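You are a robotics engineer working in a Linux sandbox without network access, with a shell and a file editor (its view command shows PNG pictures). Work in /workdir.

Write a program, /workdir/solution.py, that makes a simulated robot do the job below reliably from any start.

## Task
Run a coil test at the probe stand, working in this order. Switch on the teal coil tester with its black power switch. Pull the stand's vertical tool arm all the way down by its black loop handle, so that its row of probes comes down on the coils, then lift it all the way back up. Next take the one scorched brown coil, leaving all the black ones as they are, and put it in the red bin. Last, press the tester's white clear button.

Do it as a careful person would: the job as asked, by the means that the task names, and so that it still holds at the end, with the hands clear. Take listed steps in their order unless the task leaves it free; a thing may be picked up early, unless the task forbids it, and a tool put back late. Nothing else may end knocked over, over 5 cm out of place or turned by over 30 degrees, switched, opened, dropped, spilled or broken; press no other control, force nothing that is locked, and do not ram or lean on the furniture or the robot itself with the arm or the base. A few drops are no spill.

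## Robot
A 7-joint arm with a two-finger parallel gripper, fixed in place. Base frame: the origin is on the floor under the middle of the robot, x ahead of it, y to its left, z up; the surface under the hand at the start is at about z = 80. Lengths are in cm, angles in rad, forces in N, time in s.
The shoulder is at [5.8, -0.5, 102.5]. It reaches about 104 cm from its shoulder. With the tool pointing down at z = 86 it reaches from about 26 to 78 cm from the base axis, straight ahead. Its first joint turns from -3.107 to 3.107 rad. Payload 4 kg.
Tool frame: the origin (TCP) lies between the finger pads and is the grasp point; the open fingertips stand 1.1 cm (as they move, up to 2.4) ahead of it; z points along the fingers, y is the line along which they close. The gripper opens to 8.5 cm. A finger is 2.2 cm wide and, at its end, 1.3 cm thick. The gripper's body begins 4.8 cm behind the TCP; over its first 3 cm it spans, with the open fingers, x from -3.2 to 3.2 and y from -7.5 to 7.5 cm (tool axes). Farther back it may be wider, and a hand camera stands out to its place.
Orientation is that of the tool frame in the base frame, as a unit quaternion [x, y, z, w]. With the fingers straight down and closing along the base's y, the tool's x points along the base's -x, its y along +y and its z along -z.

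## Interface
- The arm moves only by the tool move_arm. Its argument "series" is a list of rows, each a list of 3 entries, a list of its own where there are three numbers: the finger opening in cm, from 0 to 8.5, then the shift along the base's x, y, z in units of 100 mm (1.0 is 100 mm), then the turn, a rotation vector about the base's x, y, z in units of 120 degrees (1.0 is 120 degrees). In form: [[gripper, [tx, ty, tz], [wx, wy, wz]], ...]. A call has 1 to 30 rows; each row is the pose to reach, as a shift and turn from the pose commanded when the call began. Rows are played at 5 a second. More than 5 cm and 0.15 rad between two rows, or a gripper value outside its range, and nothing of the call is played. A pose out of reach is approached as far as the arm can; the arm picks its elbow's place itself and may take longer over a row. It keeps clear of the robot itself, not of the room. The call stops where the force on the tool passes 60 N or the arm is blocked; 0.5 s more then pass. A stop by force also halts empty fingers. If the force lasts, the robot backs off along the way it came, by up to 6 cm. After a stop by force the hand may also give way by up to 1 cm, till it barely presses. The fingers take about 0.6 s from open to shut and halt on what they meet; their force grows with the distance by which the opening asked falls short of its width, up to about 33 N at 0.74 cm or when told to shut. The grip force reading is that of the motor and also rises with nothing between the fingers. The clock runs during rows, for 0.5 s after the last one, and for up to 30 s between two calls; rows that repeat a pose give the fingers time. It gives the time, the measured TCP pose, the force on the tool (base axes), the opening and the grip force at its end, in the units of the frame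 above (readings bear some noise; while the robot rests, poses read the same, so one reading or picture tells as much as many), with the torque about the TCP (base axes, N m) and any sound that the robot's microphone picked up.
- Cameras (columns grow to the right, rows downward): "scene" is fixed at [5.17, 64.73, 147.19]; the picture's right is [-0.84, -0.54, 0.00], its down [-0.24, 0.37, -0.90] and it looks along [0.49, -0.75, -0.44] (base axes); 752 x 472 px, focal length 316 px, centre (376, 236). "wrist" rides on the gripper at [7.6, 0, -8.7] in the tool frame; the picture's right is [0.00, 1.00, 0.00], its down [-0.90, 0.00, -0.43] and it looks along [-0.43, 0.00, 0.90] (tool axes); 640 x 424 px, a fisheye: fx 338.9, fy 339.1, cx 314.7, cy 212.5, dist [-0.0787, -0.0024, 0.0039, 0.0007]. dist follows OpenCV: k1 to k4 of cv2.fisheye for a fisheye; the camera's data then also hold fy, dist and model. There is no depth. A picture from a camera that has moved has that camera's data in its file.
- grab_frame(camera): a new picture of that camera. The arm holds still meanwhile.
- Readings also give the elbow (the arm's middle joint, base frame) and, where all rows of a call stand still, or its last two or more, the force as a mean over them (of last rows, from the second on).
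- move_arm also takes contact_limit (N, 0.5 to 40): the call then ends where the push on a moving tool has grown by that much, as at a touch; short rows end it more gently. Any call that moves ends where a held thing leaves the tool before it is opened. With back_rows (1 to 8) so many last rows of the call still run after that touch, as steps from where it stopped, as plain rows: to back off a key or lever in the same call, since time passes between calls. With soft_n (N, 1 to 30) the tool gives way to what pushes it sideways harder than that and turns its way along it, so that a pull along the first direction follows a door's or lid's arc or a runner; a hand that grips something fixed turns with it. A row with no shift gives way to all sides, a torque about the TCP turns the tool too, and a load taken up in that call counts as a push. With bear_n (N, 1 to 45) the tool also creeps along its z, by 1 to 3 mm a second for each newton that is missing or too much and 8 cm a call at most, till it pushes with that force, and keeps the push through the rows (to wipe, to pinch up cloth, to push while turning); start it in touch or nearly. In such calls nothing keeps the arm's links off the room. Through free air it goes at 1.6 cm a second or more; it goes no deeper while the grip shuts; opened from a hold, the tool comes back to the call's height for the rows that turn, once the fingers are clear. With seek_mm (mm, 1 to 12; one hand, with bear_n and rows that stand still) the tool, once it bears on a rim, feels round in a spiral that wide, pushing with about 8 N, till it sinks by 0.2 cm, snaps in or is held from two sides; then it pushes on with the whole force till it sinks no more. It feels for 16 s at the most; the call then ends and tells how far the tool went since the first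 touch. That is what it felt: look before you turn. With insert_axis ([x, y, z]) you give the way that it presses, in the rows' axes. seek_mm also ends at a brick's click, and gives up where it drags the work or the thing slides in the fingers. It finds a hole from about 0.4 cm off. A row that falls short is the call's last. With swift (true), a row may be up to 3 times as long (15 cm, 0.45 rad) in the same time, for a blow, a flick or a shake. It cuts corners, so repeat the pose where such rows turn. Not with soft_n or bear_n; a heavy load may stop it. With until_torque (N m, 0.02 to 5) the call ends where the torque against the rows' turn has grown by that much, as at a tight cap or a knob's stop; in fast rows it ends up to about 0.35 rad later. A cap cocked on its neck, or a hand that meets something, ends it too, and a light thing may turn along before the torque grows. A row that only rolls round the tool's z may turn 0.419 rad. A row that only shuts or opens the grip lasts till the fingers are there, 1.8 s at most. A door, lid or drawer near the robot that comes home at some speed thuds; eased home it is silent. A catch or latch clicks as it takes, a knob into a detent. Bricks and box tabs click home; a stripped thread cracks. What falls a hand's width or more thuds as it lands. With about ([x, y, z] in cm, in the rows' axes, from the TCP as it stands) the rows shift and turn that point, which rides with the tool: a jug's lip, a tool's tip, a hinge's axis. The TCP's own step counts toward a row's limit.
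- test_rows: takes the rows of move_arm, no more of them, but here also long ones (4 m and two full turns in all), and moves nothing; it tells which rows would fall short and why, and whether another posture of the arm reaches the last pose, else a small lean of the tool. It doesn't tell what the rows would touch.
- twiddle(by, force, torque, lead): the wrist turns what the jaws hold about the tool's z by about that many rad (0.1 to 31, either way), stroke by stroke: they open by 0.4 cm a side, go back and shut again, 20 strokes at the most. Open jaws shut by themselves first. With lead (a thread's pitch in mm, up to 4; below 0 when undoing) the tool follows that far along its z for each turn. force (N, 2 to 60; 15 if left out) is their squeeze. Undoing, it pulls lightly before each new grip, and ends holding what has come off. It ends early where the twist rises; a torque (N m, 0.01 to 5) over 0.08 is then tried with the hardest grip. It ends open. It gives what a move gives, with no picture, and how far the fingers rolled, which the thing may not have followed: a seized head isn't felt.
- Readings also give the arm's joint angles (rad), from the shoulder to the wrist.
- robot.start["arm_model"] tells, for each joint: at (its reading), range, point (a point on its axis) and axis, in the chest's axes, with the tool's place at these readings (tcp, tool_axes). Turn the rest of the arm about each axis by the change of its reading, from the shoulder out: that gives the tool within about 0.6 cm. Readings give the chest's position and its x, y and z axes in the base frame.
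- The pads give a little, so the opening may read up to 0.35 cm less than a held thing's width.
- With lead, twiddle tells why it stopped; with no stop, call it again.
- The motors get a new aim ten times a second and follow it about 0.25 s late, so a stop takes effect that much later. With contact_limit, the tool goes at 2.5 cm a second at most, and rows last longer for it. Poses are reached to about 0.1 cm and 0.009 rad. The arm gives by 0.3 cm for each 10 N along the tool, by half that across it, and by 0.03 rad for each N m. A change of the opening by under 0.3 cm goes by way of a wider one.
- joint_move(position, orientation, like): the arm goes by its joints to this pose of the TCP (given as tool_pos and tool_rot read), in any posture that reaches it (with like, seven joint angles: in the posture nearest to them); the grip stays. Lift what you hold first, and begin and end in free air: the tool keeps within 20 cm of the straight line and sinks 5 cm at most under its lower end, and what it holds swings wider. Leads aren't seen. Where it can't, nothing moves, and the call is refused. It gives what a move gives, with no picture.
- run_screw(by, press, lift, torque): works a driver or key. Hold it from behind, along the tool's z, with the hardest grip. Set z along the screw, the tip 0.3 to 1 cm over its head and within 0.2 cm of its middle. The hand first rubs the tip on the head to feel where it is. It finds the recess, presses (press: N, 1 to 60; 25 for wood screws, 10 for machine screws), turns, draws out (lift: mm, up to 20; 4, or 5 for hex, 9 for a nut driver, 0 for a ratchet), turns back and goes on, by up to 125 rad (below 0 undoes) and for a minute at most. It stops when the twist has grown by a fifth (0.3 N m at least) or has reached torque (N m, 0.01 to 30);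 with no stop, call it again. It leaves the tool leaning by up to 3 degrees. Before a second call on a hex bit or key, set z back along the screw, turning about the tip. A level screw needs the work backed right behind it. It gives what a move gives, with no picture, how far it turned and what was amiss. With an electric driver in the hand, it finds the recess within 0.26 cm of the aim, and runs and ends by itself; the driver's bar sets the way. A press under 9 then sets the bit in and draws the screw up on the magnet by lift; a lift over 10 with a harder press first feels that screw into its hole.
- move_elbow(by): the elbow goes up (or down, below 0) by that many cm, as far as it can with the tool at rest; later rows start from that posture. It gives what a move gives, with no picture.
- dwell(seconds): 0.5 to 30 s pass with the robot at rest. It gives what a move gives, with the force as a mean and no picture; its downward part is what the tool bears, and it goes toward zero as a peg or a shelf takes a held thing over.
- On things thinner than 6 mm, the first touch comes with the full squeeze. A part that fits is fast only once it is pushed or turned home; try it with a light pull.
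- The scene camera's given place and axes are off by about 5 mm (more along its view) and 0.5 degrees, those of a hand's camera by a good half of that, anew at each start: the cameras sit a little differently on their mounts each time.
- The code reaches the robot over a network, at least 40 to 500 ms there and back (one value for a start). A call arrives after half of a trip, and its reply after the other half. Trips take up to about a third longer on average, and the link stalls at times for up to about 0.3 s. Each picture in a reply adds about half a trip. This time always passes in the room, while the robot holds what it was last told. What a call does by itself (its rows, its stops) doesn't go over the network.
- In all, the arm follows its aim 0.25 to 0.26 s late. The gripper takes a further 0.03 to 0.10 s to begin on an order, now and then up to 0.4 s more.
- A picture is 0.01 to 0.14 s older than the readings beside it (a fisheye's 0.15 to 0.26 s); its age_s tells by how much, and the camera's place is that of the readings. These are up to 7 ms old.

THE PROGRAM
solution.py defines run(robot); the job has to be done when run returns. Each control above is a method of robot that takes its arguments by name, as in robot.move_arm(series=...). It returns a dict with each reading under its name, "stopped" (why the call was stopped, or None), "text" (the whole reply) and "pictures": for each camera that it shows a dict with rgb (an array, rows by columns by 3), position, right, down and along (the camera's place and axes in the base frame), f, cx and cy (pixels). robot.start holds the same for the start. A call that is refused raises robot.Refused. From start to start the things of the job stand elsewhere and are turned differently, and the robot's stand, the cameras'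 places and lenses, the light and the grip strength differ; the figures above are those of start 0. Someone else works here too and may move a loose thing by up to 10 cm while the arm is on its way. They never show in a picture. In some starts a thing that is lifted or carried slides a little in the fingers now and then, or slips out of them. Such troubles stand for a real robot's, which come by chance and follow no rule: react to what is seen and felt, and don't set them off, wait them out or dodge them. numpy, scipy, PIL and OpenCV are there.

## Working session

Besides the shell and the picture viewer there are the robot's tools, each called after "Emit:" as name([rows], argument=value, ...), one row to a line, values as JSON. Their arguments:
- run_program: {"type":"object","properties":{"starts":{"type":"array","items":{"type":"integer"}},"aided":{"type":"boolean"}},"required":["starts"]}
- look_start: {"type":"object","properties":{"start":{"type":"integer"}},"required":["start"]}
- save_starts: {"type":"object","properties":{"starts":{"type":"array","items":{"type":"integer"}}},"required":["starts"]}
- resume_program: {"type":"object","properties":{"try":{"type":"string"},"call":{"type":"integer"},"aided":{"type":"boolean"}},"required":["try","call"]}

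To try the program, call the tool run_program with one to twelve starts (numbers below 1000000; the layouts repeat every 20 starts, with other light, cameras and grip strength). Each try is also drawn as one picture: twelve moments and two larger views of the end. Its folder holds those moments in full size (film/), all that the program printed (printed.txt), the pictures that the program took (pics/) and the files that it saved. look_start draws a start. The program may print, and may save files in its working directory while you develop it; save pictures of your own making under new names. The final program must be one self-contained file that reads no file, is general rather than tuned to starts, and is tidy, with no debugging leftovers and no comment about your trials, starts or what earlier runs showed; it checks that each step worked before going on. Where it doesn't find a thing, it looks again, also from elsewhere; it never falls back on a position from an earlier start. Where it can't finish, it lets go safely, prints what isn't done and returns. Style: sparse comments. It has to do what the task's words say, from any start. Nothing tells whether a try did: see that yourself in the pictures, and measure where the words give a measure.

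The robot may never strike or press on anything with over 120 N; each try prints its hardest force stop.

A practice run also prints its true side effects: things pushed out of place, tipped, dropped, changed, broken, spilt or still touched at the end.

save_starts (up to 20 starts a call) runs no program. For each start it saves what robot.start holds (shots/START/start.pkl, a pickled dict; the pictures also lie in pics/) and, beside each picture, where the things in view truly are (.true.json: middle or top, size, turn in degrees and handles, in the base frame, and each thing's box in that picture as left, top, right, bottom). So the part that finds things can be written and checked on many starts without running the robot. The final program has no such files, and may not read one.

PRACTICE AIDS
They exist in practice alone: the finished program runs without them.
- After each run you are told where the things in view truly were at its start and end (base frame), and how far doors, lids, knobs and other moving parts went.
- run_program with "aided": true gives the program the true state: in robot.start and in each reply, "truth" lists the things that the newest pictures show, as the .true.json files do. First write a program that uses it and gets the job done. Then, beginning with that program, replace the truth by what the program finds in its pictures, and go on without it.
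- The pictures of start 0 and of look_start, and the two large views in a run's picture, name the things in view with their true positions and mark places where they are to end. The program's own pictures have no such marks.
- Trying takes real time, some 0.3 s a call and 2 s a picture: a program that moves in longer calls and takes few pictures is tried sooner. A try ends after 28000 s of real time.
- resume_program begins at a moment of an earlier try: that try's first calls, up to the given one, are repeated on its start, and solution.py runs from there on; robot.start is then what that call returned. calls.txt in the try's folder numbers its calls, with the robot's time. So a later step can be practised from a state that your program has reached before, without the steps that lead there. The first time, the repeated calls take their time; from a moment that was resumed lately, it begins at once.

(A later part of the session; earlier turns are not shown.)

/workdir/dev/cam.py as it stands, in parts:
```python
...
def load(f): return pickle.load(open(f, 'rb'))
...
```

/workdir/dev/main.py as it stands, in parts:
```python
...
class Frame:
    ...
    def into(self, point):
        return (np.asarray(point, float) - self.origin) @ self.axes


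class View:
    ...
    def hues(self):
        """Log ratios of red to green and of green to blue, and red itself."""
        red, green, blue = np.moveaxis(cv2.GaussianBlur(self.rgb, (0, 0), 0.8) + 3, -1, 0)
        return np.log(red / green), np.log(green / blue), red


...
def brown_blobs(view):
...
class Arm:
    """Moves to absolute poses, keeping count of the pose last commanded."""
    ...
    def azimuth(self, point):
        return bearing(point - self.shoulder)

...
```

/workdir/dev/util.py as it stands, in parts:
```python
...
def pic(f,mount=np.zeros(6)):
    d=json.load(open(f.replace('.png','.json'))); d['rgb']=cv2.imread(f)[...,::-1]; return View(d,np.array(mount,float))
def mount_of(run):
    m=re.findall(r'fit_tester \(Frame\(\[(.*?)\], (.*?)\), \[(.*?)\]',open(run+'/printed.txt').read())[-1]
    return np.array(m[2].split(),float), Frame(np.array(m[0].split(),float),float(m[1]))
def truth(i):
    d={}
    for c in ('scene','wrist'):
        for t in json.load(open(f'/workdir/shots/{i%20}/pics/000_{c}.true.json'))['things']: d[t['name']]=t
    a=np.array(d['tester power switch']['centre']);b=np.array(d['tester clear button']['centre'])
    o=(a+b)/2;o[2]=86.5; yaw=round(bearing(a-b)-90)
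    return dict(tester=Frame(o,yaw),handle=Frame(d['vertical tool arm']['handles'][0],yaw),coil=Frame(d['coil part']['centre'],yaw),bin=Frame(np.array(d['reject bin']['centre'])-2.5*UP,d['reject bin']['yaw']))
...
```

```bash
cd /workdir && cat runs/005_start3/printed.txt | cut -c1-260
```

```text
    match_panel (0.64, Frame([ 66.8 -64.2  86.5], -180.0)) [0.2s]
    find_tester (0.64, Frame([ 66.8 -64.2  86.5], -180.0)) [0.3s]
    match_panel (0.68, Frame([72.2 11.8 86.5], -5.0)) [0.2s]
    find_tester (0.68, Frame([72.2 11.8 86.5], -5.0)) [0.2s]
1 t2.8 move_arm 8 [27.03, -26.14, 127.01] [ 11. -10. -25.] F [0.1, -0.13, -0.26] Tz 0.01 w 8.53 q [-0.57, -0.09, 0.31, 1.24, 0.0, 1.72, -2.7] 
2 picture wrist
    match_panel (0.76, Frame([70.6 12.  86.5], 0.0)) [0.2s]
    find_tester (0.76, Frame([70.6 12.  86.5], 0.0)) [0.2s]
3 t6.8 move_arm 16 [59.82, 8.68, 98.41] [29.  6. 31.] F [0.57, 0.3, -0.03] Tz 0.0 w 8.53 q [-0.01, 0.32, -0.2, 1.84, 0.1, 0.47, -2.85] 
4 picture wrist
    match_panel (0.73, Frame([71.  11.8 86.5], 1.5)) [0.2s]
    read_labels [0, 1, 2, 3] [0.1s]
5 t9.0 move_arm 6 [68.34, 10.58, 96.53] [ 8.  2. 36.] F [0.28, -0.1, 0.41] Tz 0.01 w 8.53 q [0.11, 0.74, -0.13, 1.04, 0.09, 1.22, -2.73] 
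6 picture wrist
    match_panel (0.83, Frame([71.  11.8 86.5], 1.5)) [0.2s]
    read_labels [0, 1, 2, 3] [0.1s]
7 t12.5 move_arm 13 [68.92, 10.06, 96.67] [ 15.   3. 111.] F [0.09, -0.34, -0.27] Tz 0.02 w 8.53 q [-0.05, 0.69, -0.39, 1.2, 0.3, 1.03, -1.55] 
8 picture wrist
    match_panel (0.82, Frame([71.2 11.8 86.5], -1.5)) [0.2s]
    read_labels [0, 1, 2, 3] [0.1s]
9 t16.2 move_arm 14 [68.08, 11.05, 93.45] [ 25.   5. 191.] F [-0.34, -0.36, 0.32] Tz 0.02 w 8.53 q [-0.22, 0.68, -0.66, 1.52, 0.68, 0.7, -0.5] 
10 picture wrist
    match_panel (0.77, Frame([71.4 11.8 86.5], -1.5)) [0.2s]
    read_labels [0, 1, 2, 3] [0.0s]
    fit_tester (Frame([71.13 11.92 86.57], -0.1), [-0.33  0.04 -0.19  0.53 -0.45 -0.03], 0.15) [0.1s]
11 t18.5 move_arm 6 [70.43, 16.3, 95.45] [  6.   2. 180.] F [0.32, 0.41, 0.48] Tz 0.02 w 3.04 q [0.04, 0.94, -0.62, 0.8, 0.51, 1.42, -0.48] 
12 picture wrist
    knob_turn 2.00 [0.0s]
13 t19.4 move_arm 1 [70.43, 16.29, 95.47] [  6.   2. 180.] F [-0.05, 0.21, -0.16] Tz 0.0 w 2.46 q [0.04, 0.94, -0.62, 0.8, 0.51, 1.42, -0.48] 
14 t21.9 move_arm 6 [70.97, 16.52, 90.6] [  6.   2. 180.] F [-0.2, -0.2, -0.4] Tz -0.01 w 2.46 q [0.03, 0.99, -0.63, 0.86, 0.54, 1.32, -0.5] 
15 t23.5 move_arm 4 [71.0, 16.43, 90.73] [  6.   1. 180.] F [-0.03, -1.16, 0.1] Tz 0.04 w 1.02 q [0.03, 0.99, -0.62, 0.86, 0.55, 1.32, -0.5] 
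16 t29.2 move_arm 25 [71.04, 16.46, 90.68] [ 5.  1. 89.] F [1.9, -0.4, 0.4] Tz 0.45 w 1.14 q [0.13, 0.94, -0.31, 0.85, 0.26, 1.28, -1.96] STOP stopped in row 25: the torque grew by the amount asked; the commanded pose is now the measured one heard: click stopp
17 t30.7 move_arm 4 [71.03, 16.52, 90.66] [ 6.  1. 89.] F [0.45, -0.11, 0.32] Tz 0.04 w 1.89 q [0.14, 0.94, -0.3, 0.86, 0.26, 1.27, -1.97] 
18 t31.9 move_arm 3 [70.57, 16.46, 94.43] [ 6.  1. 89.] F [-0.4, 0.3, 0.0] Tz -0.02 w 1.89 q [0.14, 0.9, -0.3, 0.82, 0.25, 1.35, -1.96] 
19 picture wrist
    knob_turn 96.00 [0.0s]
20 t33.3 move_arm 2 [64.42, 16.54, 98.36] [20.  5. 89.] F [0.2, 0.5, -0.1] Tz 0.01 w 1.89 q [0.08, 0.54, -0.32, 1.43, 0.25, 0.85, -2.06] 
21 t35.9 move_arm 10 [64.84, 7.69, 104.19] [25.  4. 34.] F [-0.09, -0.2, 0.25] Tz -0.01 w 8.51 q [0.04, 0.4, -0.12, 1.47, 0.06, 0.84, -2.71] 
22 picture wrist
    display_lit True [0.0s]
23 t38.9 move_arm 12 [55.16, -16.19, 118.09] [58. -0. -1.] F [-0.15, -0.23, -0.18] Tz 0.02 w 8.51 q [-0.49, -0.04, 0.12, 1.94, -1.04, 0.59, -1.84] 
24 picture wrist
25 t42.5 move_arm 15 [57.11, -18.12, 120.94] [60. -0. 90.] F [-0.1, -0.14, 0.18] Tz 0.03 w 8.51 q [-0.47, -0.01, 0.18, 1.84, -1.05, 0.64, -0.27] 
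26 picture wrist
    find_handle (Frame([ 70.62 -17.74 115.89], 0.0), 0.72) [0.8s]
27 t44.8 move_arm 4 [64.55, -17.82, 119.34] [60. -0. 90.] F [0.8, -0.08, -0.07] Tz -0.01 w 4.55 q [-0.4, 0.15, 0.13, 1.73, -1.08, 0.53, -0.3] 
28 picture wrist
    find_handle (Frame([ 70.61 -17.74 115.89], 0.0), 0.71) [0.2s]
29 t48.4 move_arm 7 [70.5, -17.76, 115.78] [60. -0. 90.] F [0.1, 0.0, -0.1] Tz -0.02 w 4.55 q [-0.43, 0.3, 0.02, 1.65, -1.15, 0.43, -0.24] 
30 t50.2 move_arm 4 [70.57, -17.8, 116.07] [60. -0. 90.] F [2.3, -0.38, 1.83] Tz 0.17 w 1.76 q [-0.43, 0.3, 0.02, 1.65, -1.14, 0.43, -0.24] 
31 t54.8 move_arm 20 [70.58, -17.77, 106.61] [61. -0. 90.] F [-0.7, -0.8, 6.9] Tz 0.19 w 1.76 q [-0.51, 0.41, -0.1, 1.83, -1.87, 0.36, 0.56] 
32 t56.3 move_arm 5 [70.57, -17.79, 106.16] [61. -0. 90.] F [-0.78, -1.32, 7.11] Tz 0.19 w 1.76 q [-0.5, 0.42, -0.09, 1.83, -1.89, 0.36, 0.59] 
33 t57.9 move_arm 5 [70.54, -17.79, 105.59] [61. -0. 90.] F [-0.43, -1.53, 6.71] Tz 0.18 w 1.76 q [-0.5, 0.43, -0.08, 1.84, -1.93, 0.37, 0.63] 
34 t59.4 move_arm 5 [70.56, -17.79, 105.08] [61. -0. 90.] F [0.74, -1.0, 6.88] Tz 0.17 w 1.76 q [-0.49, 0.44, -0.06, 1.85, -1.96, 0.38, 0.67]  heard: thud
35 t61.0 move_arm 5 [70.57, -17.79, 104.87] [61. -0. 90.] F [-0.01, -0.94, 10.31] Tz 0.23 w 1.76 q [-0.48, 0.44, -0.06, 1.85, -1.99, 0.39, 0.69] 
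36 t62.5 move_arm 5 [70.59, -17.81, 104.67] [61. -0. 90.] F [-2.45, -0.14, 13.38] Tz 0.11 w 1.76 q [-0.48, 0.44, -0.04, 1.86, -2.01, 0.4, 0.71] 
37 t64.1 move_arm 5 [70.6, -17.81, 104.66] [62. -0. 90.] F [-2.35, -1.04, 18.51] Tz 0.08 w 1.76 q [-0.47, 0.45, -0.03, 1.86, -2.04, 0.42, 0.74] 
38 t68.7 move_arm 20 [70.59, -17.8, 112.66] [60. -0. 90.] F [-4.0, -2.7, -1.8] Tz 0.14 w 1.76 q [-0.47, 0.33, -0.04, 1.71, -1.31, 0.38, -0.04] 
39 t70.2 move_arm 5 [70.57, -17.8, 113.22] [60.  0. 90.] F [-3.03, -1.99, -1.26] Tz 0.05 w 1.76 q [-0.46, 0.33, -0.03, 1.7, -1.28, 0.39, -0.07] 
40 t71.8 move_arm 5 [70.59, -17.81, 113.75] [60.  0. 90.] F [-1.7, -1.27, -1.57] Tz 0.06 w 1.76 q [-0.45, 0.32, -0.02, 1.69, -1.25, 0.4, -0.11] 
41 t73.4 move_arm 5 [70.57, -17.83, 114.3] [60. -0. 90.] F [-4.0, -0.78, -1.21] Tz 0.32 w 1.76 q [-0.44, 0.31, -0.0, 1.68, -1.23, 0.4, -0.14] 
42 t74.9 move_arm 5 [70.59, -17.81, 114.78] [60. -0. 90.] F [-5.69, -1.51, -1.12] Tz 0.2 w 1.76 q [-0.44, 0.31, 0.01, 1.67, -1.2, 0.41, -0.18] 
43 t76.5 move_arm 5 [70.58, -17.81, 115.3] [60. -0. 90.] F [-4.93, 0.08, -1.03] Tz 0.07 w 1.76 q [-0.43, 0.3, 0.02, 1.66, -1.17, 0.42, -0.21] 
44 t78.0 move_arm 5 [70.57, -17.79, 115.77] [60. -0. 90.] F [-3.52, -1.04, -0.98] Tz -0.01 w 1.76 q [-0.42, 0.3, 0.03, 1.65, -1.15, 0.43, -0.23] 
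45 t79.6 move_arm 5 [70.6, -17.8, 116.05] [60. -0. 90.] F [-3.79, -2.53, -2.26] Tz 0.24 w 1.76 q [-0.41, 0.3, 0.04, 1.64, -1.13, 0.43, -0.26] 
46 t81.2 move_arm 5 [70.61, -17.8, 116.05] [60. -0. 90.] F [-4.23, -1.17, -9.63] Tz 0.07 w 1.76 q [-0.4, 0.3, 0.05, 1.64, -1.11, 0.44, -0.28] 
47 t82.5 move_arm 4 [70.6, -17.79, 116.05] [60. -0. 90.] F [-1.3, -0.5, 0.2] Tz 0.2 w 1.76 q [-0.42, 0.3, 0.04, 1.64, -1.14, 0.44, -0.25] 
48 t84.1 move_arm 4 [70.63, -17.77, 116.0] [60.  0. 90.] F [-0.21, -0.13, -0.38] Tz 0.01 w 4.52 q [-0.42, 0.3, 0.04, 1.64, -1.14, 0.44, -0.25] 
49 t85.6 move_arm 5 [62.68, -17.79, 120.47] [60.  0. 90.] F [-0.2, -0.6, -0.7] Tz 0.01 w 4.52 q [-0.46, 0.1, 0.09, 1.74, -1.04, 0.57, -0.33] 
50 t89.2 move_arm 15 [54.59, -15.73, 117.99] [58. -0. -1.] F [0.03, 0.25, 0.05] Tz 0.0 w 8.51 q [-0.46, -0.06, 0.14, 1.96, -1.02, 0.59, -1.85] 
51 picture wrist
52 t92.9 move_arm 15 [56.65, -17.78, 120.96] [60.  0. 90.] F [-0.3, -0.14, -0.03] Tz -0.03 w 8.51 q [-0.42, -0.02, 0.22, 1.86, -1.04, 0.64, -0.28] 
53 picture wrist
    find_handle (Frame([ 70.6  -17.83 115.9 ], 0.1), 0.72) [0.2s]
54 picture scene
    find_bin (Frame([ 44.11 -56.69  80.07], 180.0), 0.97) [0.1s]
55 t97.1 move_arm 16 [63.75, -17.64, 107.5] [50. -0. -1.] F [0.34, 0.01, -0.47] Tz 0.0 w 8.51 q [-0.27, 0.26, 0.26, 1.84, -1.13, 0.48, -1.77] 
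56 picture wrist
57 t98.8 move_arm 5 [63.77, -26.64, 107.55] [50. -0. -1.] F [0.02, -0.31, 0.29] Tz -0.01 w 8.51 q [-0.47, 0.37, 0.26, 1.68, -1.12, 0.67, -1.7] 
58 picture wrist
    find_rings (([ 77.16 -26.95  96.16], (blob[208.2 157.4], blob[313.5 155.1])), ([146.31 -38.89  81.36], (blob[244. 204.], blob[273. 207.]))) [0.1s]
rings [array([  6.53,  -9.21, -19.73]), array([ 75.68, -21.2 , -34.53])]
59 t100.5 move_arm 5 [69.46, -32.8, 102.7] [50. -0. -1.] F [0.29, -0.23, -0.09] Tz 0.03 w 8.51 q [-0.54, 0.6, 0.25, 1.46, -1.19, 0.7, -1.65] 
60 picture wrist
    blob_at blob[412.1 188.6] [0.0s]
61 t102.2 move_arm 5 [69.57, -20.74, 102.47] [50. -0. -1.] F [-0.02, 0.8, 0.02] Tz -0.03 w 8.51 q [-0.36, 0.47, 0.18, 1.71, -1.27, 0.46, -1.63] 
62 picture wrist
    blob_at blob[218.5 193.2] [0.0s]
63 t103.7 move_arm 4 [72.93, -26.81, 100.34] [50. -0. -1.] F [0.58, -0.19, -0.36] Tz 0.02 w 2.62 q [-0.43, 0.61, 0.2, 1.53, -1.25, 0.55, -1.63] 
64 picture wrist
    blob_at blob[317.  211.5] [0.0s]
ring [ 77.1  -26.95  96.05] 0.03706266659552748
65 t105.9 move_arm 5 [76.0, -26.94, 97.78] [50. -0. -1.] F [0.0, -0.2, -0.4] Tz -0.01 w 2.62 q [-0.42, 0.7, 0.19, 1.45, -1.28, 0.52, -1.63] 
66 t107.5 move_arm 4 [75.9, -27.03, 97.8] [50. -0. -1.] F [0.03, 0.34, -0.08] Tz -0.01 w 0.63 q [-0.42, 0.7, 0.19, 1.45, -1.28, 0.52, -1.63] 
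67 t109.2 move_arm 6 [75.31, -26.91, 100.53] [50. -0. -1.] F [-0.2, -0.8, -0.6] Tz 0.0 w 0.63 q [-0.4, 0.65, 0.23, 1.44, -1.21, 0.56, -1.72] 
68 t111.1 move_arm 6 [65.21, -27.07, 101.83] [50. -0. -1.] F [0.2, 0.2, -0.6] Tz 0.01 w 0.63 q [-0.52, 0.47, 0.18, 1.73, -1.31, 0.58, -1.48] 
69 t112.6 move_arm 4 [56.22, -27.06, 103.88] [50. -0. -1.] F [-0.5, 0.6, -0.7] Tz 0.0 w 0.63 q [-0.62, 0.3, 0.22, 1.92, -1.29, 0.68, -1.37] 
70 t116.2 move_arm 11 [45.01, -58.01, 104.27] [ 4. -6. -1.] F [-0.04, 0.21, 0.11] Tz 0.05 w 0.63 q [-0.96, 1.09, 0.6, 0.04, -0.59, 1.89, -2.16] 
71 picture wrist
    find_bin (Frame([ 43.85 -58.27  80.07], 179.8), 0.35) [0.0s]
bin (array([ 43.85, -58.27,  80.07]), 179.77206725579822) 0.3460987977848199
72 t117.5 move_arm 3 [44.71, -59.48, 104.27] [ 5. -8. -1.] F [0.35, -0.06, 0.3] Tz -0.01 w 0.63 q [-0.99, 1.1, 0.6, 0.02, -0.59, 1.86, -2.15] 
73 picture wrist
    find_bin (Frame([ 43.81 -58.31  80.07], 179.6), 0.37) [0.0s]
bin (array([ 43.81, -58.31,  80.07]), 179.63209389458396) 0.3684343558625684
74 t120.0 move_arm 5 [44.88, -59.95, 95.27] [ 2. -3. -1.] F [-0.11, -0.17, -0.15] Tz -0.04 w 0.63 q [-0.98, 1.22, 0.66, 0.03, -0.65, 1.83, -2.15] 
75 picture wrist
    find_bin (Frame([ 43.76 -58.35  80.07], -0.1), 0.37) [0.0s]
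bin (array([ 43.76, -58.35,  80.07]), -0.12338917387812147) 0.37385084749618064
76 t122.0 move_arm 4 [44.88, -60.04, 87.52] [-0. -0. -1.] F [-0.12, -0.27, -0.47] Tz 0.0 w 0.63 q [-0.9, 1.29, 1.1, 0.22, -1.05, 1.74, -2.05] 
77 t122.9 move_arm 2 [44.88, -60.05, 87.55] [-0. -0. -1.] F [-0.02, -0.09, 0.14] Tz 0.02 w 0.63 q [-0.9, 1.29, 1.1, 0.22, -1.05, 1.74, -2.05] 
78 t124.5 move_arm 3 [45.26, -60.23, 87.65] [ 0. -0.  0.] F [-0.21, -0.15, -0.32] Tz -0.01 w 0.63 q [-0.96, 1.33, 1.26, 0.06, -1.25, 1.79, -2.12] 
79 picture wrist
    find_bin (Frame([ 43.53 -58.34  80.07], 180.0), 0.77) [0.0s]
bin (array([ 43.53, -58.34,  80.07]), 179.99999975863633) 0.7711912281774379
80 t126.3 move_arm 4 [45.26, -60.23, 87.65] [ 0. -0.  0.] F [0.11, -0.07, -0.17] Tz -0.04 w 3.02 q [-0.96, 1.33, 1.26, 0.06, -1.25, 1.79, -2.12] 
81 t127.5 move_arm 5 [45.26, -60.23, 87.65] [ 0. -0.  0.] F [-0.3, 0.1, -0.3] Tz -0.02 w 8.5 q [-0.96, 1.33, 1.26, 0.06, -1.25, 1.79, -2.12]  out of reach, approached as far as the arm can: row 1 (row 1: joint 4 at its end (1 is at the shoulder); short by 3.9 
82 t128.5 move_arm 2 [45.26, -60.23, 87.65] [ 0. -0.  0.] F [-0.04, -0.15, -0.2] Tz 0.01 w 8.5 q [-0.96, 1.33, 1.26, 0.06, -1.25, 1.79, -2.12] 
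83 t129.7 move_arm 6 [45.27, -60.06, 88.79] [ 0. -0.  0.] F [0.5, 0.0, -0.1] Tz -0.02 w 8.5 q [-0.97, 1.31, 1.25, 0.04, -1.25, 1.81, -2.14]  out of reach, approached as far as the arm can: row 1 (row 1: joint 4 at its end (1 is at the shoulder); short by 1.9 c
84 t130.7 move_arm 2 [45.26, -60.06, 88.78] [ 0. -0.  0.] F [0.14, 0.08, 0.1] Tz -0.01 w 8.5 q [-0.97, 1.31, 1.25, 0.04, -1.25, 1.81, -2.14] 
85 t131.9 move_arm 5 [45.18, -59.96, 89.95] [ 1. -1.  0.] F [-0.7, -0.1, -1.2] Tz 0.02 w 8.5 q [-0.97, 1.3, 1.25, 0.03, -1.24, 1.82, -2.14]  out of reach, approached as far as the arm can: row 1 (row 1: joint 4 at its end (1 is at the shoulder); short by 2.5 c
86 t132.8 move_arm 2 [45.18, -59.96, 89.94] [ 1. -1.  0.] F [0.36, -0.14, 0.19] Tz -0.02 w 8.5 q [-0.97, 1.3, 1.25, 0.03, -1.24, 1.82, -2.14] 
Stopped: the arm did not get to [ 45.3 -60.4  99.7] (None). Not done: put the scorched coil in the bin; press the clear button.
END
```

```bash
cd /workdir && cat > /tmp/a.py <<'E'
import sys; sys.path.insert(0,'dev')
from util import *
for i in (0,3,7):
    s=pickle.load(open(f'shots/{i}/start.pkl','rb'))
    print({k:v for k,v in s.items() if k not in('pictures','text')})
    a=Arm(type('R',(),{'start':s}))
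    print(a.shoulder,a.stretch,a.hand_length,a.att)
for i in range(20):
    t=truth(i)
    s=pickle.load(open(f'shots/{i}/start.pkl','rb'))
    a=Arm(type('R',(),{'start':s}))
    print(i, t['tester'].origin,t['tester'].yaw,'bin',t['bin'].origin,round(t['bin'].yaw),'rel handle',t['handle'].into(t['bin'].origin)[:2],'r',round(np.linalg.norm((t['bin'].origin-a.shoulder)[:2]),1),'az',round(a.azimuth(t['bin'].origin)), a.shoulder, round(a.stretch,1), round(a.hand_length,1))
E
python3 /tmp/a.py
```

```text
{'stopped': None, 't': 0.0, 'tool_pos': [33.06, -17.96, 126.97], 'tool_rot': [0.0, 1.0, 0.0, 0.0], 'contact_force': [0.7, -0.1, 0.7], 'torque': [0.0, 0.02, 0.0], 'grip_width': 8.51, 'finger_force': 0.1, 'joint angles': [-0.288, 0.093, 0.361, 1.035, -0.037, 2.019, -2.51], 'elbow': [9.71, -1.77, 144.37], 'chest position': [0.0, -0.01, 102.47], 'chest axes': [[1.0, -0.0002, 0.0], [0.0002, 1.0, 0.0], [0.0, 0.0, 1.0]], 'arm_model': {'at': [-0.28815, 0.0932, 0.36146, 1.03533, -0.03648, 2.01882, -2.50926], 'range': [[-3.05433, 3.05433], [-2.19911, 2.19911], [-3.05433, 3.05433], [0.03491, 2.53073], [-3.05433, 3.05433], [-2.04204, 2.04204], [-3.05433, 3.05433]], 'point': [[6.0, 0.0, -12.84], [5.85, -0.52, 0.0], [7.54, -1.68, 20.95], [9.81, -1.73, 41.87], [25.35, -12.33, 50.88], [33.06, -17.96, 55.47], [33.07, -17.94, 38.72]], 'axis': [[0.0, 0.0, 1.0], [0.2842, 0.9588, 0.0], [-0.0893, 0.0265, -0.9957], [0.6035, 0.7967, -0.0329], [-0.727, 0.5328, -0.4332], [0.5911, 0.8066, 0.0], [0.0001, 0.0, 1.0]], 'slides': [False, False, False, False, False, False, False], 'tcp': [33.07, -17.94, 24.52], 'tool_axes': [[-1.0, 0.0001, 0.0001], [0.0001, 1.0, 0.0], [-0.0001, 0.0, -1.0]]}}
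[  5.85  -0.53 102.47] 73.52159432315796 30.95000807754337 [0. 0. 0.]
{'stopped': None, 't': 0.0, 'tool_pos': [26.99, -26.18, 126.99], 'tool_rot': [0.0, 1.0, 0.0, 0.0], 'contact_force': [1.0, 0.0, 1.0], 'torque': [0.0, -0.03, -0.02], 'grip_width': 8.53, 'finger_force': 0.1, 'joint angles': [-0.621, 0.122, 0.351, 1.002, -0.047, 2.025, -2.192], 'elbow': [9.73, -3.62, 144.09], 'chest position': [-0.01, -0.01, 102.48], 'chest axes': [[1.0, -0.0002, 0.0], [0.0002, 1.0, 0.0], [0.0, 0.0, 1.0]], 'arm_model': {'at': [-0.62221, 0.12217, 0.35029, 1.00252, -0.04625, 2.02388, -2.19196], 'range': [[-3.05433, 3.05433], [-2.19911, 2.19911], [-3.05433, 3.05433], [0.03491, 2.53073], [-3.05433, 3.05433], [-2.04204, 2.04204], [-3.05433, 3.05433]], 'point': [[6.0, 0.0, -12.84], [5.69, -0.44, 0.0], [7.4, -2.45, 20.88], [10.01, -3.58, 41.74], [21.44, -18.46, 50.83], [27.0, -26.2, 55.47], [27.01, -26.19, 38.72]], 'axis': [[0.0, 0.0, 1.0], [0.5828, 0.8126, 0.0], [-0.099, 0.071, -0.9925], [0.8242, 0.5648, -0.0418], [-0.5233, 0.7312, -0.4376], [0.8133, 0.5819, -0.0002], [0.0002, 0.0, 1.0]], 'slides': [False, False, False, False, False, False, False], 'tcp': [27.0, -26.19, 24.52], 'tool_axes': [[-1.0, 0.0001, 0.0002], [0.0001, 1.0, 0.0], [-0.0002, 0.0, -1.0]]}}
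[  5.68  -0.45 102.48] 73.52606075566553 30.950001615508842 [0. 0. 0.]
{'stopped': None, 't': 0.0, 'tool_pos': [19.94, -31.93, 127.0], 'tool_rot': [0.0, 1.0, 0.0, 0.0], 'contact_force': [-0.3, 0.3, 0.4], 'torque': [-0.02, 0.0, 0.01], 'grip_width': 8.51, 'finger_force': 0.0, 'joint angles': [-0.967, 0.155, 0.265, 0.962, -0.045, 2.03, -1.932], 'elbow': [9.17, -5.79, 143.98], 'chest position': [0.01, -0.01, 102.49], 'chest axes': [[1.0, 0.0002, 0.0], [-0.0002, 1.0, 0.0], [0.0, 0.0, 1.0]], 'arm_model': {'at': [-0.96621, 0.15481, 0.26581, 0.96133, -0.0452, 2.03052, -1.93243], 'range': [[-3.05433, 3.05433], [-2.19911, 2.19911], [-3.05433, 3.05433], [0.03491, 2.53073], [-3.05433, 3.05433], [-2.04204, 2.04204], [-3.05433, 3.05433]], 'point': [[6.0, 0.0, -12.84], [5.56, -0.31, 0.0], [6.88, -3.34, 20.79], [9.32, -5.79, 41.55], [16.53, -23.05, 50.77], [19.91, -31.92, 55.46], [19.92, -31.91, 38.72]], 'axis': [[0.0, 0.0, 1.0], [0.8227, 0.5684, 0.0], [-0.0876, 0.1268, -0.988], [0.9414, 0.3348, -0.0405], [-0.3172, 0.8382, -0.4436], [0.9353, 0.3539, -0.0001], [0.0001, -0.0001, 1.0]], 'slides': [False, False, False, False, False, False, False], 'tcp': [19.92, -31.91, 24.51], 'tool_axes': [[-1.0, -0.0002, 0.0001], [-0.0002, 1.0, 0.0001], [-0.0001, 0.0001, -1.0]]}}
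[  5.57  -0.32 102.49] 73.51718537042072 30.9500032310176 [0. 0. 0.]
0 [61.2 12.  86.5] 0.0 bin [ 33.9 -50.   80. ] 78 rel handle [-26.7 -32.2] r 56.9 az -60 [  5.85  -0.53 102.47] 73.5 31.0
1 [ 65.9 -34.8  86.5] -45.0 bin [ 25.7 -55.   80. ] 125 rel handle [-13.51 -12.94] r 58.1 az -70 [  5.66  -0.42 102.48] 73.5 31.0
2 [ 55.3 -45.4  86.5] -45.0 bin [ 17.3 -62.2  80. ] 48 rel handle [-14.42  -8.91] r 62.8 az -79 [  5.72  -0.45 102.46] 73.5 31.0
3 [71.2 12.  86.5] 0.0 bin [ 43.9 -58.3  80. ] -91 rel handle [-26.7 -40.5] r 69.3 az -57 [  5.68  -0.45 102.48] 73.5 31.0
4 [ 55.3 -45.4  86.5] -45.0 bin [ 22.  -33.6  80. ] -111 rel handle [-31.32  14.64] r 36.7 az -64 [  5.97  -0.55 102.48] 73.5 31.0
5 [61.2  7.  86.5] 0.0 bin [ 37.1 -44.4  80. ] 134 rel handle [-23.5 -21.6] r 53.8 az -55 [  5.99  -0.55 102.47] 73.5 31.0
6 [ 48.25 -45.4   86.5 ] -45.0 bin [ 25.8 -45.   80. ] 2 rel handle [-15.56  14.28] r 49.5 az -66 [  5.48   0.11 102.48] 73.5 31.0
7 [ 48.25 -38.3   86.5 ] -45.0 bin [ 27.2 -35.6  80. ] 114 rel handle [-16.19  16.9 ] r 41.4 az -58 [  5.57  -0.32 102.49] 73.5 31.0
8 [ 51.75 -41.85  86.5 ] -45.0 bin [ 13.  -58.6  80. ] 16 rel handle [-14.99  -9.48] r 58.5 az -83 [  5.84  -0.52 102.47] 73.5 31.0
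9 [ 58.85 -41.85  86.5 ] -45.0 bin [ 16.6 -62.8  80. ] -64 rel handle [-14.42 -14.85] r 63.5 az -80 [  5.51  -0.25 102.47] 73.5 31.0
10 [ 48.25 -45.4   86.5 ] -45.0 bin [  8.3 -58.9  80. ] 131 rel handle [-18.1   -7.92] r 58.5 az -87 [  5.69  -0.45 102.48] 73.5 31.0
11 [66.2  2.  86.5] 0.0 bin [ 36.6 -64.1  80. ] -152 rel handle [-29.  -36.3] r 71.0 az -65 [  6.48   0.23 102.47] 73.5 31.0
12 [ 44.7  -41.85  86.5 ] -45.0 bin [  8.9 -40.6  80. ] -144 rel handle [-25.6    5.37] r 40.5 az -85 [  5.51  -0.21 102.48] 73.5 31.0
13 [ 58.85 -41.85  86.5 ] -45.0 bin [ 29.7 -45.8  80. ] -67 rel handle [-17.18   6.43] r 51.6 az -62 [  5.5   -0.22 102.49] 73.5 31.0
14 [71.2  7.  86.5] 0.0 bin [47.6  8.8 80. ] -57 rel handle [-23.   31.6] r 42.0 az 12 [  6.47   0.27 102.48] 73.5 31.0
15 [71.2  7.  86.5] 0.0 bin [44.5 -7.4 80. ] 161 rel handle [-26.1  15.4] r 38.8 az -10 [  6.37  -0.41 102.48] 73.5 31.0
16 [ 58.85 -41.85  86.5 ] -45.0 bin [ 13.1 -42.9  80. ] 166 rel handle [-30.97  -3.25] r 43.2 az -80 [  5.61  -0.36 102.47] 73.5 31.0
17 [ 51.75 -41.85  86.5 ] -45.0 bin [  4.5 -54.4  80. ] 103 rel handle [-23.97 -12.52] r 54.4 az -91 [  5.47  -0.03 102.49] 73.5 31.0
18 [ 58.85 -27.7   86.5 ] -45.0 bin [  2.1 -58.8  80. ] -89 rel handle [-17.54 -32.24] r 59.2 az -94 [  6.49   0.23 102.48] 73.5 31.0
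19 [66.2  7.  86.5] 0.0 bin [ 51.4 -60.2  80. ] -27 rel handle [-14.2 -37.4] r 75.0 az -53 [  6.03  -0.54 102.48] 73.5 31.0
```

View /workdir/runs/005_start6/film.png

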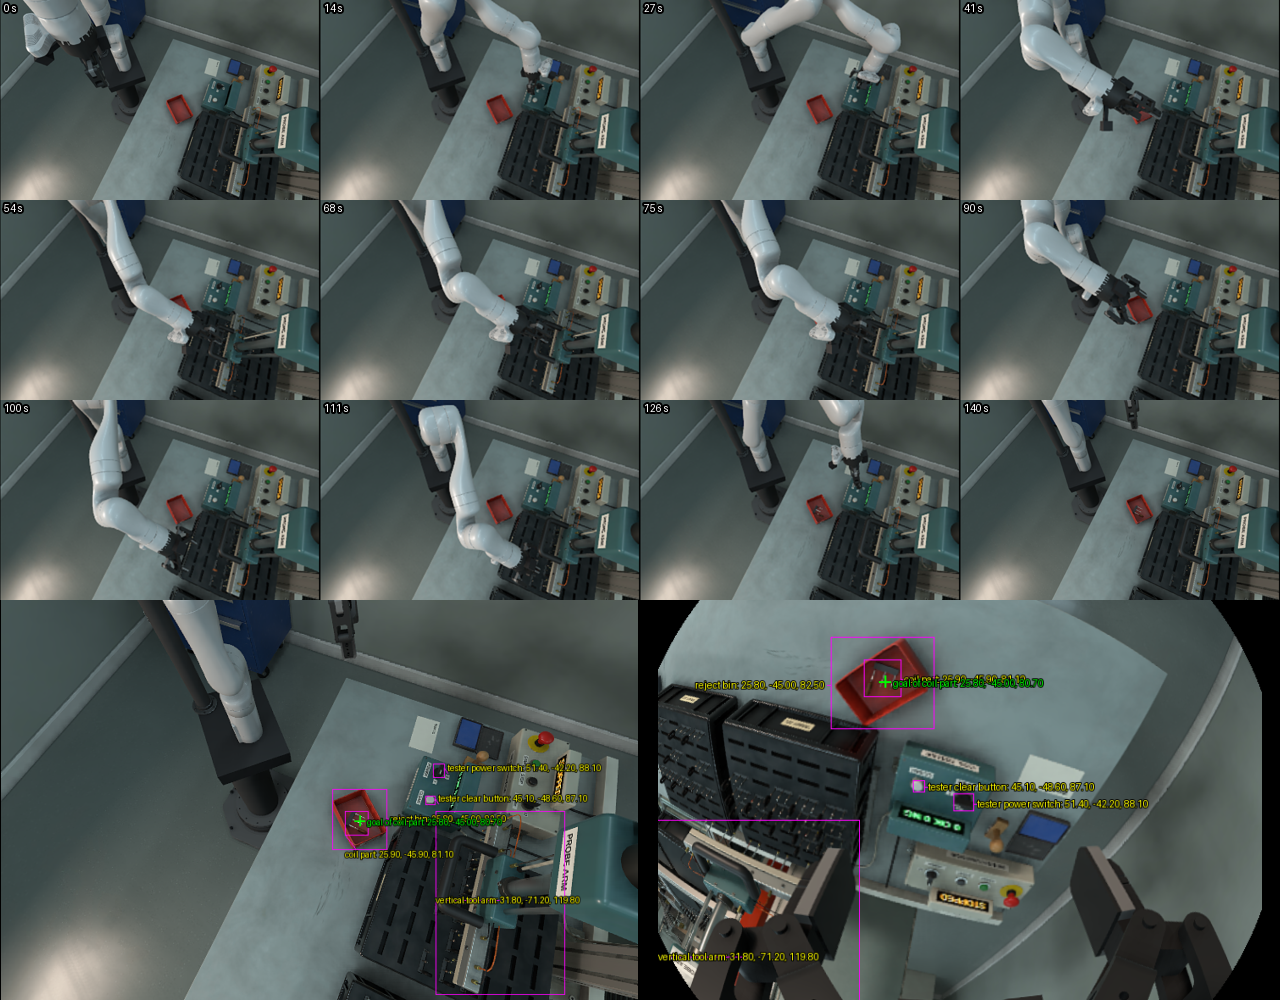

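```bash
cd /workdir && ls runs/005_start6/pics | grep png | tr '\n' ' '; grep -n "picture\|bin" runs/005_start6/printed.txt | cut -c1-200 | tail -32; ls runs/005_start1/pics | grep png | tr '\n' ' '; grep -n "bin" runs/005_start1/printed.txt | cut -c1-200; cat dev/mont.py
```

```text
000_scene.png 000_wrist.png 002_wrist.png 005_wrist.png 007_wrist.png 010_wrist.png 012_wrist.png 021_wrist.png 025_wrist.png 027_wrist.png 030_wrist.png 032_wrist.png 062_wrist.png 064_wrist.png 065_scene.png 067_wrist.png 070_wrist.png 072_wrist.png 074_wrist.png 077_wrist.png 085_wrist.png 088_wrist.png 090_wrist.png 093_wrist.png 096_wrist.png 105_wrist.png 8:4 picture wrist
12:6 picture wrist
16:8 picture wrist
21:10 picture wrist
29:17 picture wrist
33:20 picture wrist
36:22 picture wrist
38:24 picture wrist
41:26 picture wrist
65:49 picture wrist
67:51 picture wrist
69:52 picture scene
70:    find_bin (Frame([ 22.94 -49.66  80.01], 130.0), 3.59) [0.1s]
71:    find_bin (Frame([ 25.18 -44.61  80.01], 92.8), 0.17) [0.0s]
73:54 picture wrist
75:56 picture wrist
79:58 picture wrist
82:60 picture wrist
85:62 picture wrist
94:69 picture wrist
95:    find_bin (Frame([ 25.51 -44.92  80.01], 90.8), 0.59) [0.0s]
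96:bin (array([ 25.51, -44.92,  80.01]), 90.82553956959957) 0.5908742709404211
98:71 picture wrist
99:    find_bin (Frame([ 25.51 -44.88  80.01], 91.4), 1.04) [0.0s]
100:bin (array([ 25.51, -44.88,  80.01]), 91.44832489761268) 1.040452833488862
102:73 picture wrist
103:    find_bin (Frame([ 25.48 -44.83  80.01], 91.8), 1.06) [0.0s]
104:bin (array([ 25.48, -44.83,  80.01]), 91.84489176643658) 1.0634464580828007
107:76 picture wrist
108:in bin [array([-3.7, -0.1,  1.3])]
110:78 picture wrist
118:86 picture wrist
000_scene.png 000_wrist.png 002_wrist.png 005_wrist.png 007_wrist.png 010_wrist.png 012_wrist.png 021_wrist.png 025_wrist.png 028_wrist.png 030_wrist.png 033_wrist.png 064_wrist.png 066_wrist.png 067_scene.png 069_wrist.png 072_wrist.png 074_wrist.png 076_wrist.png 079_wrist.png 087_wrist.png 090_wrist.png 092_wrist.png 096_wrist.png 098_wrist.png 109_wrist.png 70:    find_bin (Frame([ 26.13 -55.25  80.01], 36.0), 0.39) [0.1s]
94:    find_bin (Frame([ 25.7  -55.09  80.01], 34.9), 0.33) [0.0s]
95:bin (array([ 25.7 , -55.09,  80.01]), 34.92430202402582) 0.33285785540742996
98:    find_bin (Frame([ 25.73 -55.07  80.01], 34.9), 0.29) [0.0s]
99:bin (array([ 25.73, -55.07,  80.01]), 34.866092099549014) 0.29495908618304
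102:    find_bin (Frame([ 25.71 -55.    80.01], 34.8), 0.33) [0.1s]
103:bin (array([ 25.71, -55.  ,  80.01]), 34.816440423685194) 0.3270095779735277
107:in bin [array([-2.8, -2.2,  1.3]), array([  4.1, -13.5,   1.3]), array([  0.6, -13.8,   1.3]), array([ -1.6, -14.9,   1.3]), array([  6.4, -14.2,   1.3]), array([  3.5, -14.9,   1.3]), array([  0.
import sys,cv2,numpy as np
out=sys.argv[1]; cols=int(sys.argv[2]); sc=float(sys.argv[3])
ims=[cv2.imread(f) for f in sys.argv[4:]]
ims=[cv2.resize(i,None,fx=sc,fy=sc,interpolation=cv2.INTER_CUBIC if sc>1 else cv2.INTER_AREA) for i in ims]
H=max(i.shape[0] for i in ims);W=max(i.shape[1] for i in ims)
ims=[cv2.copyMakeBorder(i,0,H-i.shape[0],0,W-i.shape[1],cv2.BORDER_CONSTANT) for i in ims]
while len(ims)%cols: ims.append(ims[0]*0)
cv2.imwrite(out,np.vstack([np.hstack(ims[k:k+cols]) for k in range(0,len(ims),cols)]))
```

```bash
cd /workdir && python3 dev/mont.py v/a.png 3 0.8 runs/005_start6/pics/{065_scene,067_wrist,077_wrist,085_wrist,088_wrist,090_wrist,093_wrist}.png runs/005_start1/pics/{092,096}_wrist.png
```

```text
(no output)
```

View /workdir/v/a.png

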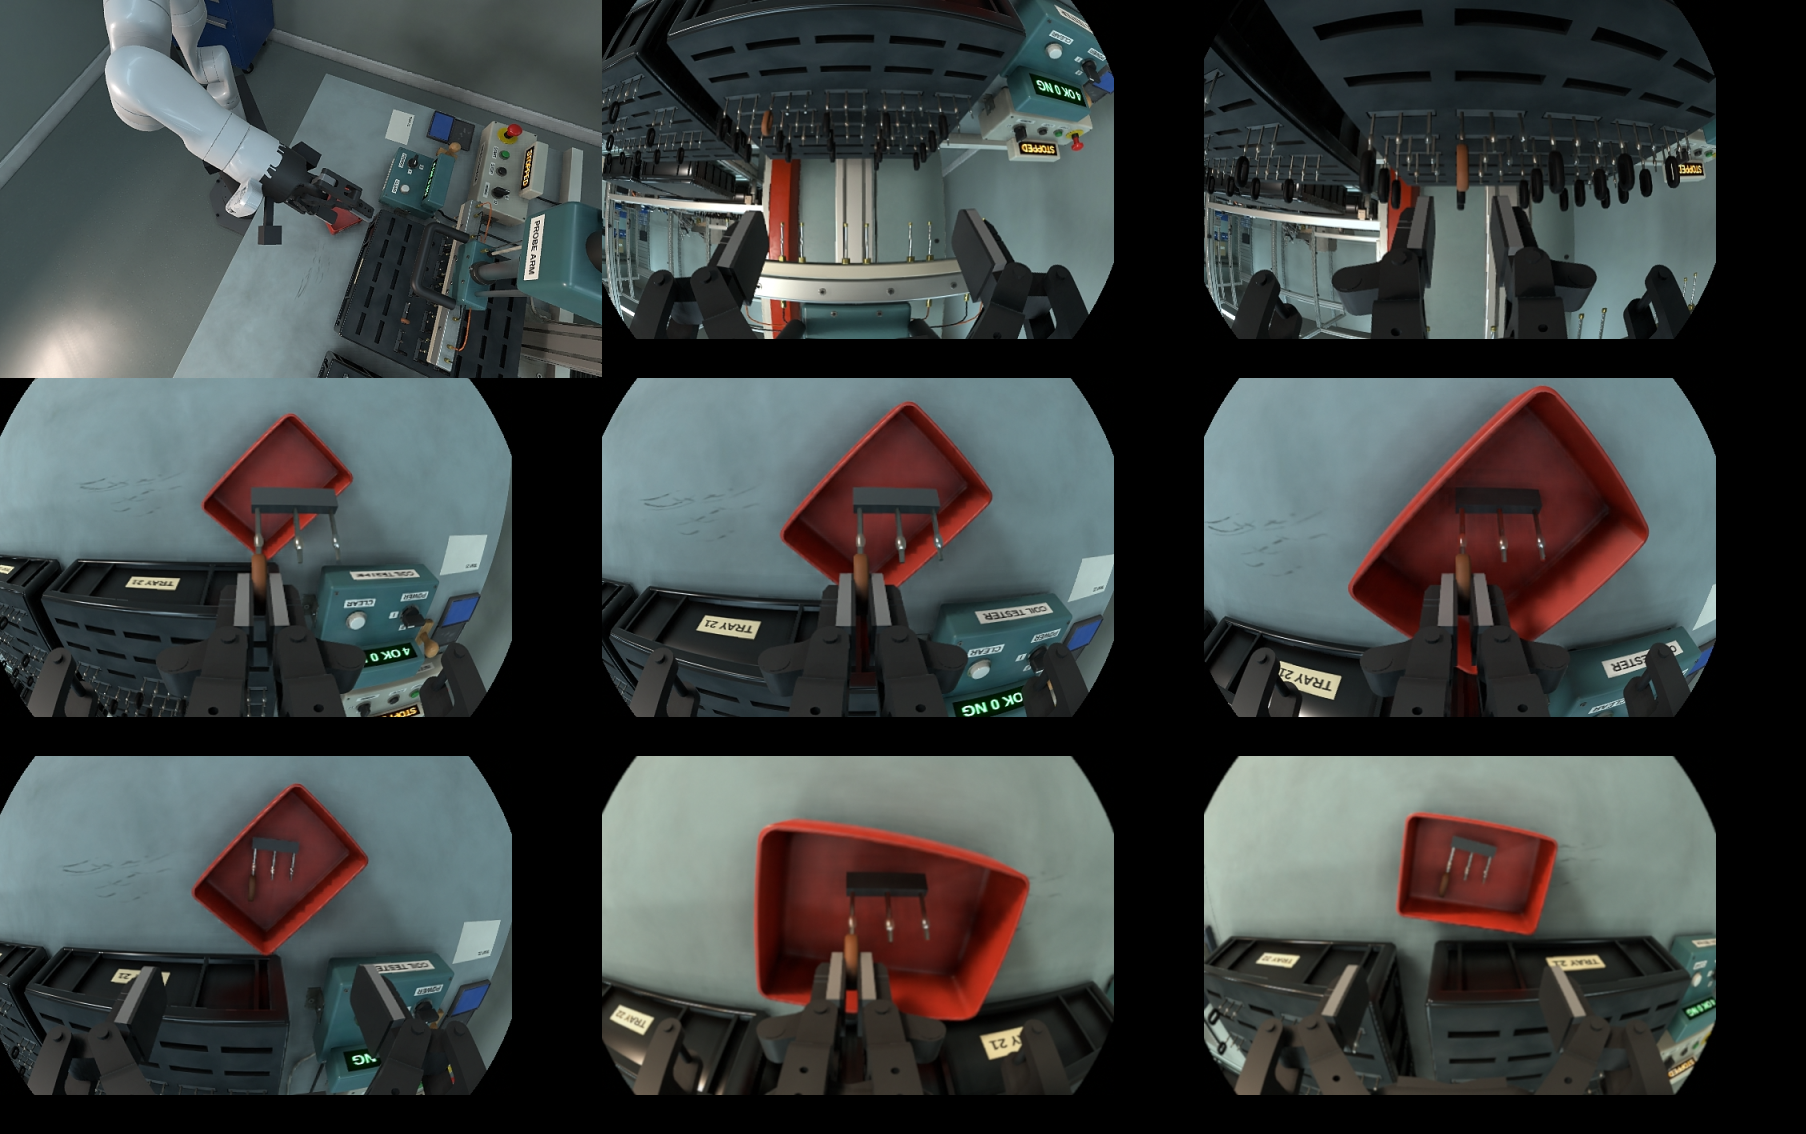

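```bash
cd /workdir && grep -rn "test_rows" dev runs/*/calls.txt runs/*/printed.txt | head; cat > /tmp/a.py <<'E'
import sys; sys.path.insert(0,'dev')
from util import *
for run,names in (('runs/005_start6',['067','070','072','077','085','093']),('runs/005_start1',['069','072','079','087','096']),('runs/005_start3',None)):
    m,t=mount_of(run)
    fs=[f'{run}/pics/{n}_wrist.png' for n in names] if names else sorted(glob.glob(run+'/pics/*wrist.png'))[-9:]
    for f in fs:
        v=pic(f,m); w,y,r=v.hues()
        print(f)
        for b in brown_blobs(v):
            p=np.round(b.pixel).astype(int); s=np.s_[max(p[1]-1,0):p[1]+2,max(p[0]-1,0):p[0]+2]
            if b.length*339>10: print('    ',p,'len %.0f wid %.0f'%(b.length*339,b.width*339),'warm %.2f yel %.2f red %.0f'%(w[s].mean(),y[s].mean(),r[s].mean()))
E
python3 /tmp/a.py; ls runs/003_start4/pics | grep png | tr '\n' ' '; ls runs/002_start5/pics | grep png | tr '\n' ' '
```

```text
runs/005_start6/pics/067_wrist.png
     [205 153] len 30 wid 15 warm 0.46 yel 0.47 red 90
runs/005_start6/pics/070_wrist.png
     [317 152] len 34 wid 10 warm 0.48 yel 0.43 red 119
     [572 184] len 11 wid 5 warm 0.53 yel 0.64 red 61
runs/005_start6/pics/072_wrist.png
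     [422 190] len 45 wid 20 warm 0.51 yel 0.48 red 123
runs/005_start6/pics/077_wrist.png
     [322 209] len 59 wid 16 warm 0.48 yel 0.44 red 114
runs/005_start6/pics/085_wrist.png
     [324 245] len 57 wid 22 warm 0.43 yel 0.38 red 123
runs/005_start6/pics/093_wrist.png
     [314 165] len 32 wid 8 warm 0.34 yel 0.23 red 78
runs/005_start1/pics/069_wrist.png
     [168  11] len 50 wid 20 warm 0.34 yel 0.23 red 33
     [209 159] len 31 wid 16 warm 0.56 yel 0.58 red 110
     [250 216] len 30 wid 10 warm 0.79 yel 0.41 red 64
     [219 214] len 12 wid 3 warm 0.50 yel 0.29 red 160
     [218 226] len 11 wid 3 warm 0.50 yel 0.29 red 179
     [249 238] len 10 wid 8 warm 0.72 yel 0.40 red 69
     [246 283] len 83 wid 11 warm 0.70 yel 0.43 red 79
     [228 378] len 11 wid 10 warm 0.19 yel 0.46 red 168
     [246 382] len 14 wid 7 warm 0.67 yel 0.35 red 96
runs/005_start1/pics/072_wrist.png
     [258   2] len 17 wid 7 warm 0.31 yel 0.23 red 34
     [315 158] len 35 wid 12 warm 0.55 yel 0.54 red 154
     [244 202] len 15 wid 3 warm 0.50 yel 0.32 red 134
     [274 224] len 44 wid 10 warm 0.61 yel 0.33 red 74
     [243 226] len 23 wid 4 warm 0.59 yel 0.33 red 177
     [269 288] len 81 wid 19 warm 0.73 yel 0.40 red 91
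     [269 388] len 29 wid 19 warm 0.74 yel 0.40 red 103
runs/005_start1/pics/079_wrist.png
     [317 217] len 58 wid 16 warm 0.58 yel 0.57 red 133
     [269 361] len 17 wid 12 warm 0.60 yel 0.30 red 75
     [270 375] len 12 wid 10 warm 0.54 yel 0.29 red 75
runs/005_start1/pics/087_wrist.png
     [311 247] len 58 wid 22 warm 0.47 yel 0.46 red 173
     [342 248] len 12 wid 9 warm 0.39 yel 0.22 red 31
runs/005_start1/pics/096_wrist.png
     [300 160] len 32 wid 10 warm 0.41 yel 0.36 red 92
     [352 279] len 37 wid 20 warm 0.41 yel 0.20 red 28
     [294 282] len 14 wid 7 warm 0.33 yel 0.22 red 32
     [343 289] len 12 wid 6 warm 0.38 yel 0.21 red 29
     [329 301] len 12 wid 7 warm 0.32 yel 0.21 red 34
runs/005_start3/pics/069_wrist.png
     [208 157] len 31 wid 15 warm 0.53 yel 0.54 red 97
     [249 210] len 10 wid 4 warm 0.45 yel 0.26 red 54
     [243 280] len 12 wid 7 warm 0.62 yel 0.33 red 74
     [245 317] len 14 wid 4 warm 0.47 yel 0.31 red 83
     [228 377] len 11 wid 10 warm 0.18 yel 0.47 red 171
runs/005_start3/pics/072_wrist.png
     [314 155] len 34 wid 10 warm 0.54 yel 0.51 red 123
     [272 266] len 11 wid 3 warm 0.39 yel 0.23 red 62
     [263 280] len 10 wid 10 warm 0.17 yel 0.40 red 148
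     [268 381] len 11 wid 5 warm 0.28 yel 0.36 red 73
     [327 408] len 10 wid 5 warm 0.42 yel 0.31 red 89
runs/005_start3/pics/074_wrist.png
     [412 189] len 44 wid 20 warm 0.54 yel 0.52 red 147
runs/005_start3/pics/076_wrist.png
     [218 193] len 43 wid 20 warm 0.54 yel 0.55 red 97
     [571 198] len 22 wid 6 warm 0.32 yel 0.85 red 104
     [252 264] len 21 wid 4 warm 0.40 yel 0.23 red 59
     [252 329] len 11 wid 3 warm 0.39 yel 0.24 red 65
     [248 350] len 17 wid 10 warm 0.58 yel 0.41 red 74
runs/005_start3/pics/078_wrist.png
     [317 212] len 57 wid 16 warm 0.54 yel 0.50 red 135
runs/005_start3/pics/087_wrist.png
     [320 247] len 56 wid 19 warm 0.47 yel 0.42 red 163
runs/005_start3/pics/089_wrist.png
     [320 246] len 52 wid 19 warm 0.48 yel 0.43 red 144
runs/005_start3/pics/092_wrist.png
     [320 246] len 56 wid 21 warm 0.48 yel 0.42 red 147
runs/005_start3/pics/096_wrist.png
     [320 248] len 63 wid 21 warm 0.48 yel 0.42 red 140
000_scene.png 000_wrist.png 002_wrist.png 005_wrist.png 007_wrist.png 009_wrist.png 012_wrist.png 013_scene.png 021_wrist.png 024_wrist.png 028_wrist.png 030_wrist.png 033_wrist.png 035_wrist.png 036_scene.png 046_wrist.png 047_scene.png 059_wrist.png 062_wrist.png 064_wrist.png 066_wrist.png 069_wrist.png 071_wrist.png 072_scene.png 075_wrist.png 079_wrist.png 082_wrist.png 083_scene.png 085_wrist.png 087_wrist.png 091_wrist.png 095_wrist.png 103_wrist.png 105_wrist.png 000_scene.png 000_wrist.png 002_wrist.png 004_wrist.png 007_wrist.png 008_scene.png 011_wrist.png 012_scene.png 014_wrist.png 015_scene.png 017_wrist.png 018_scene.png 020_wrist.png 022_wrist.png 025_wrist.png 026_scene.png 
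```

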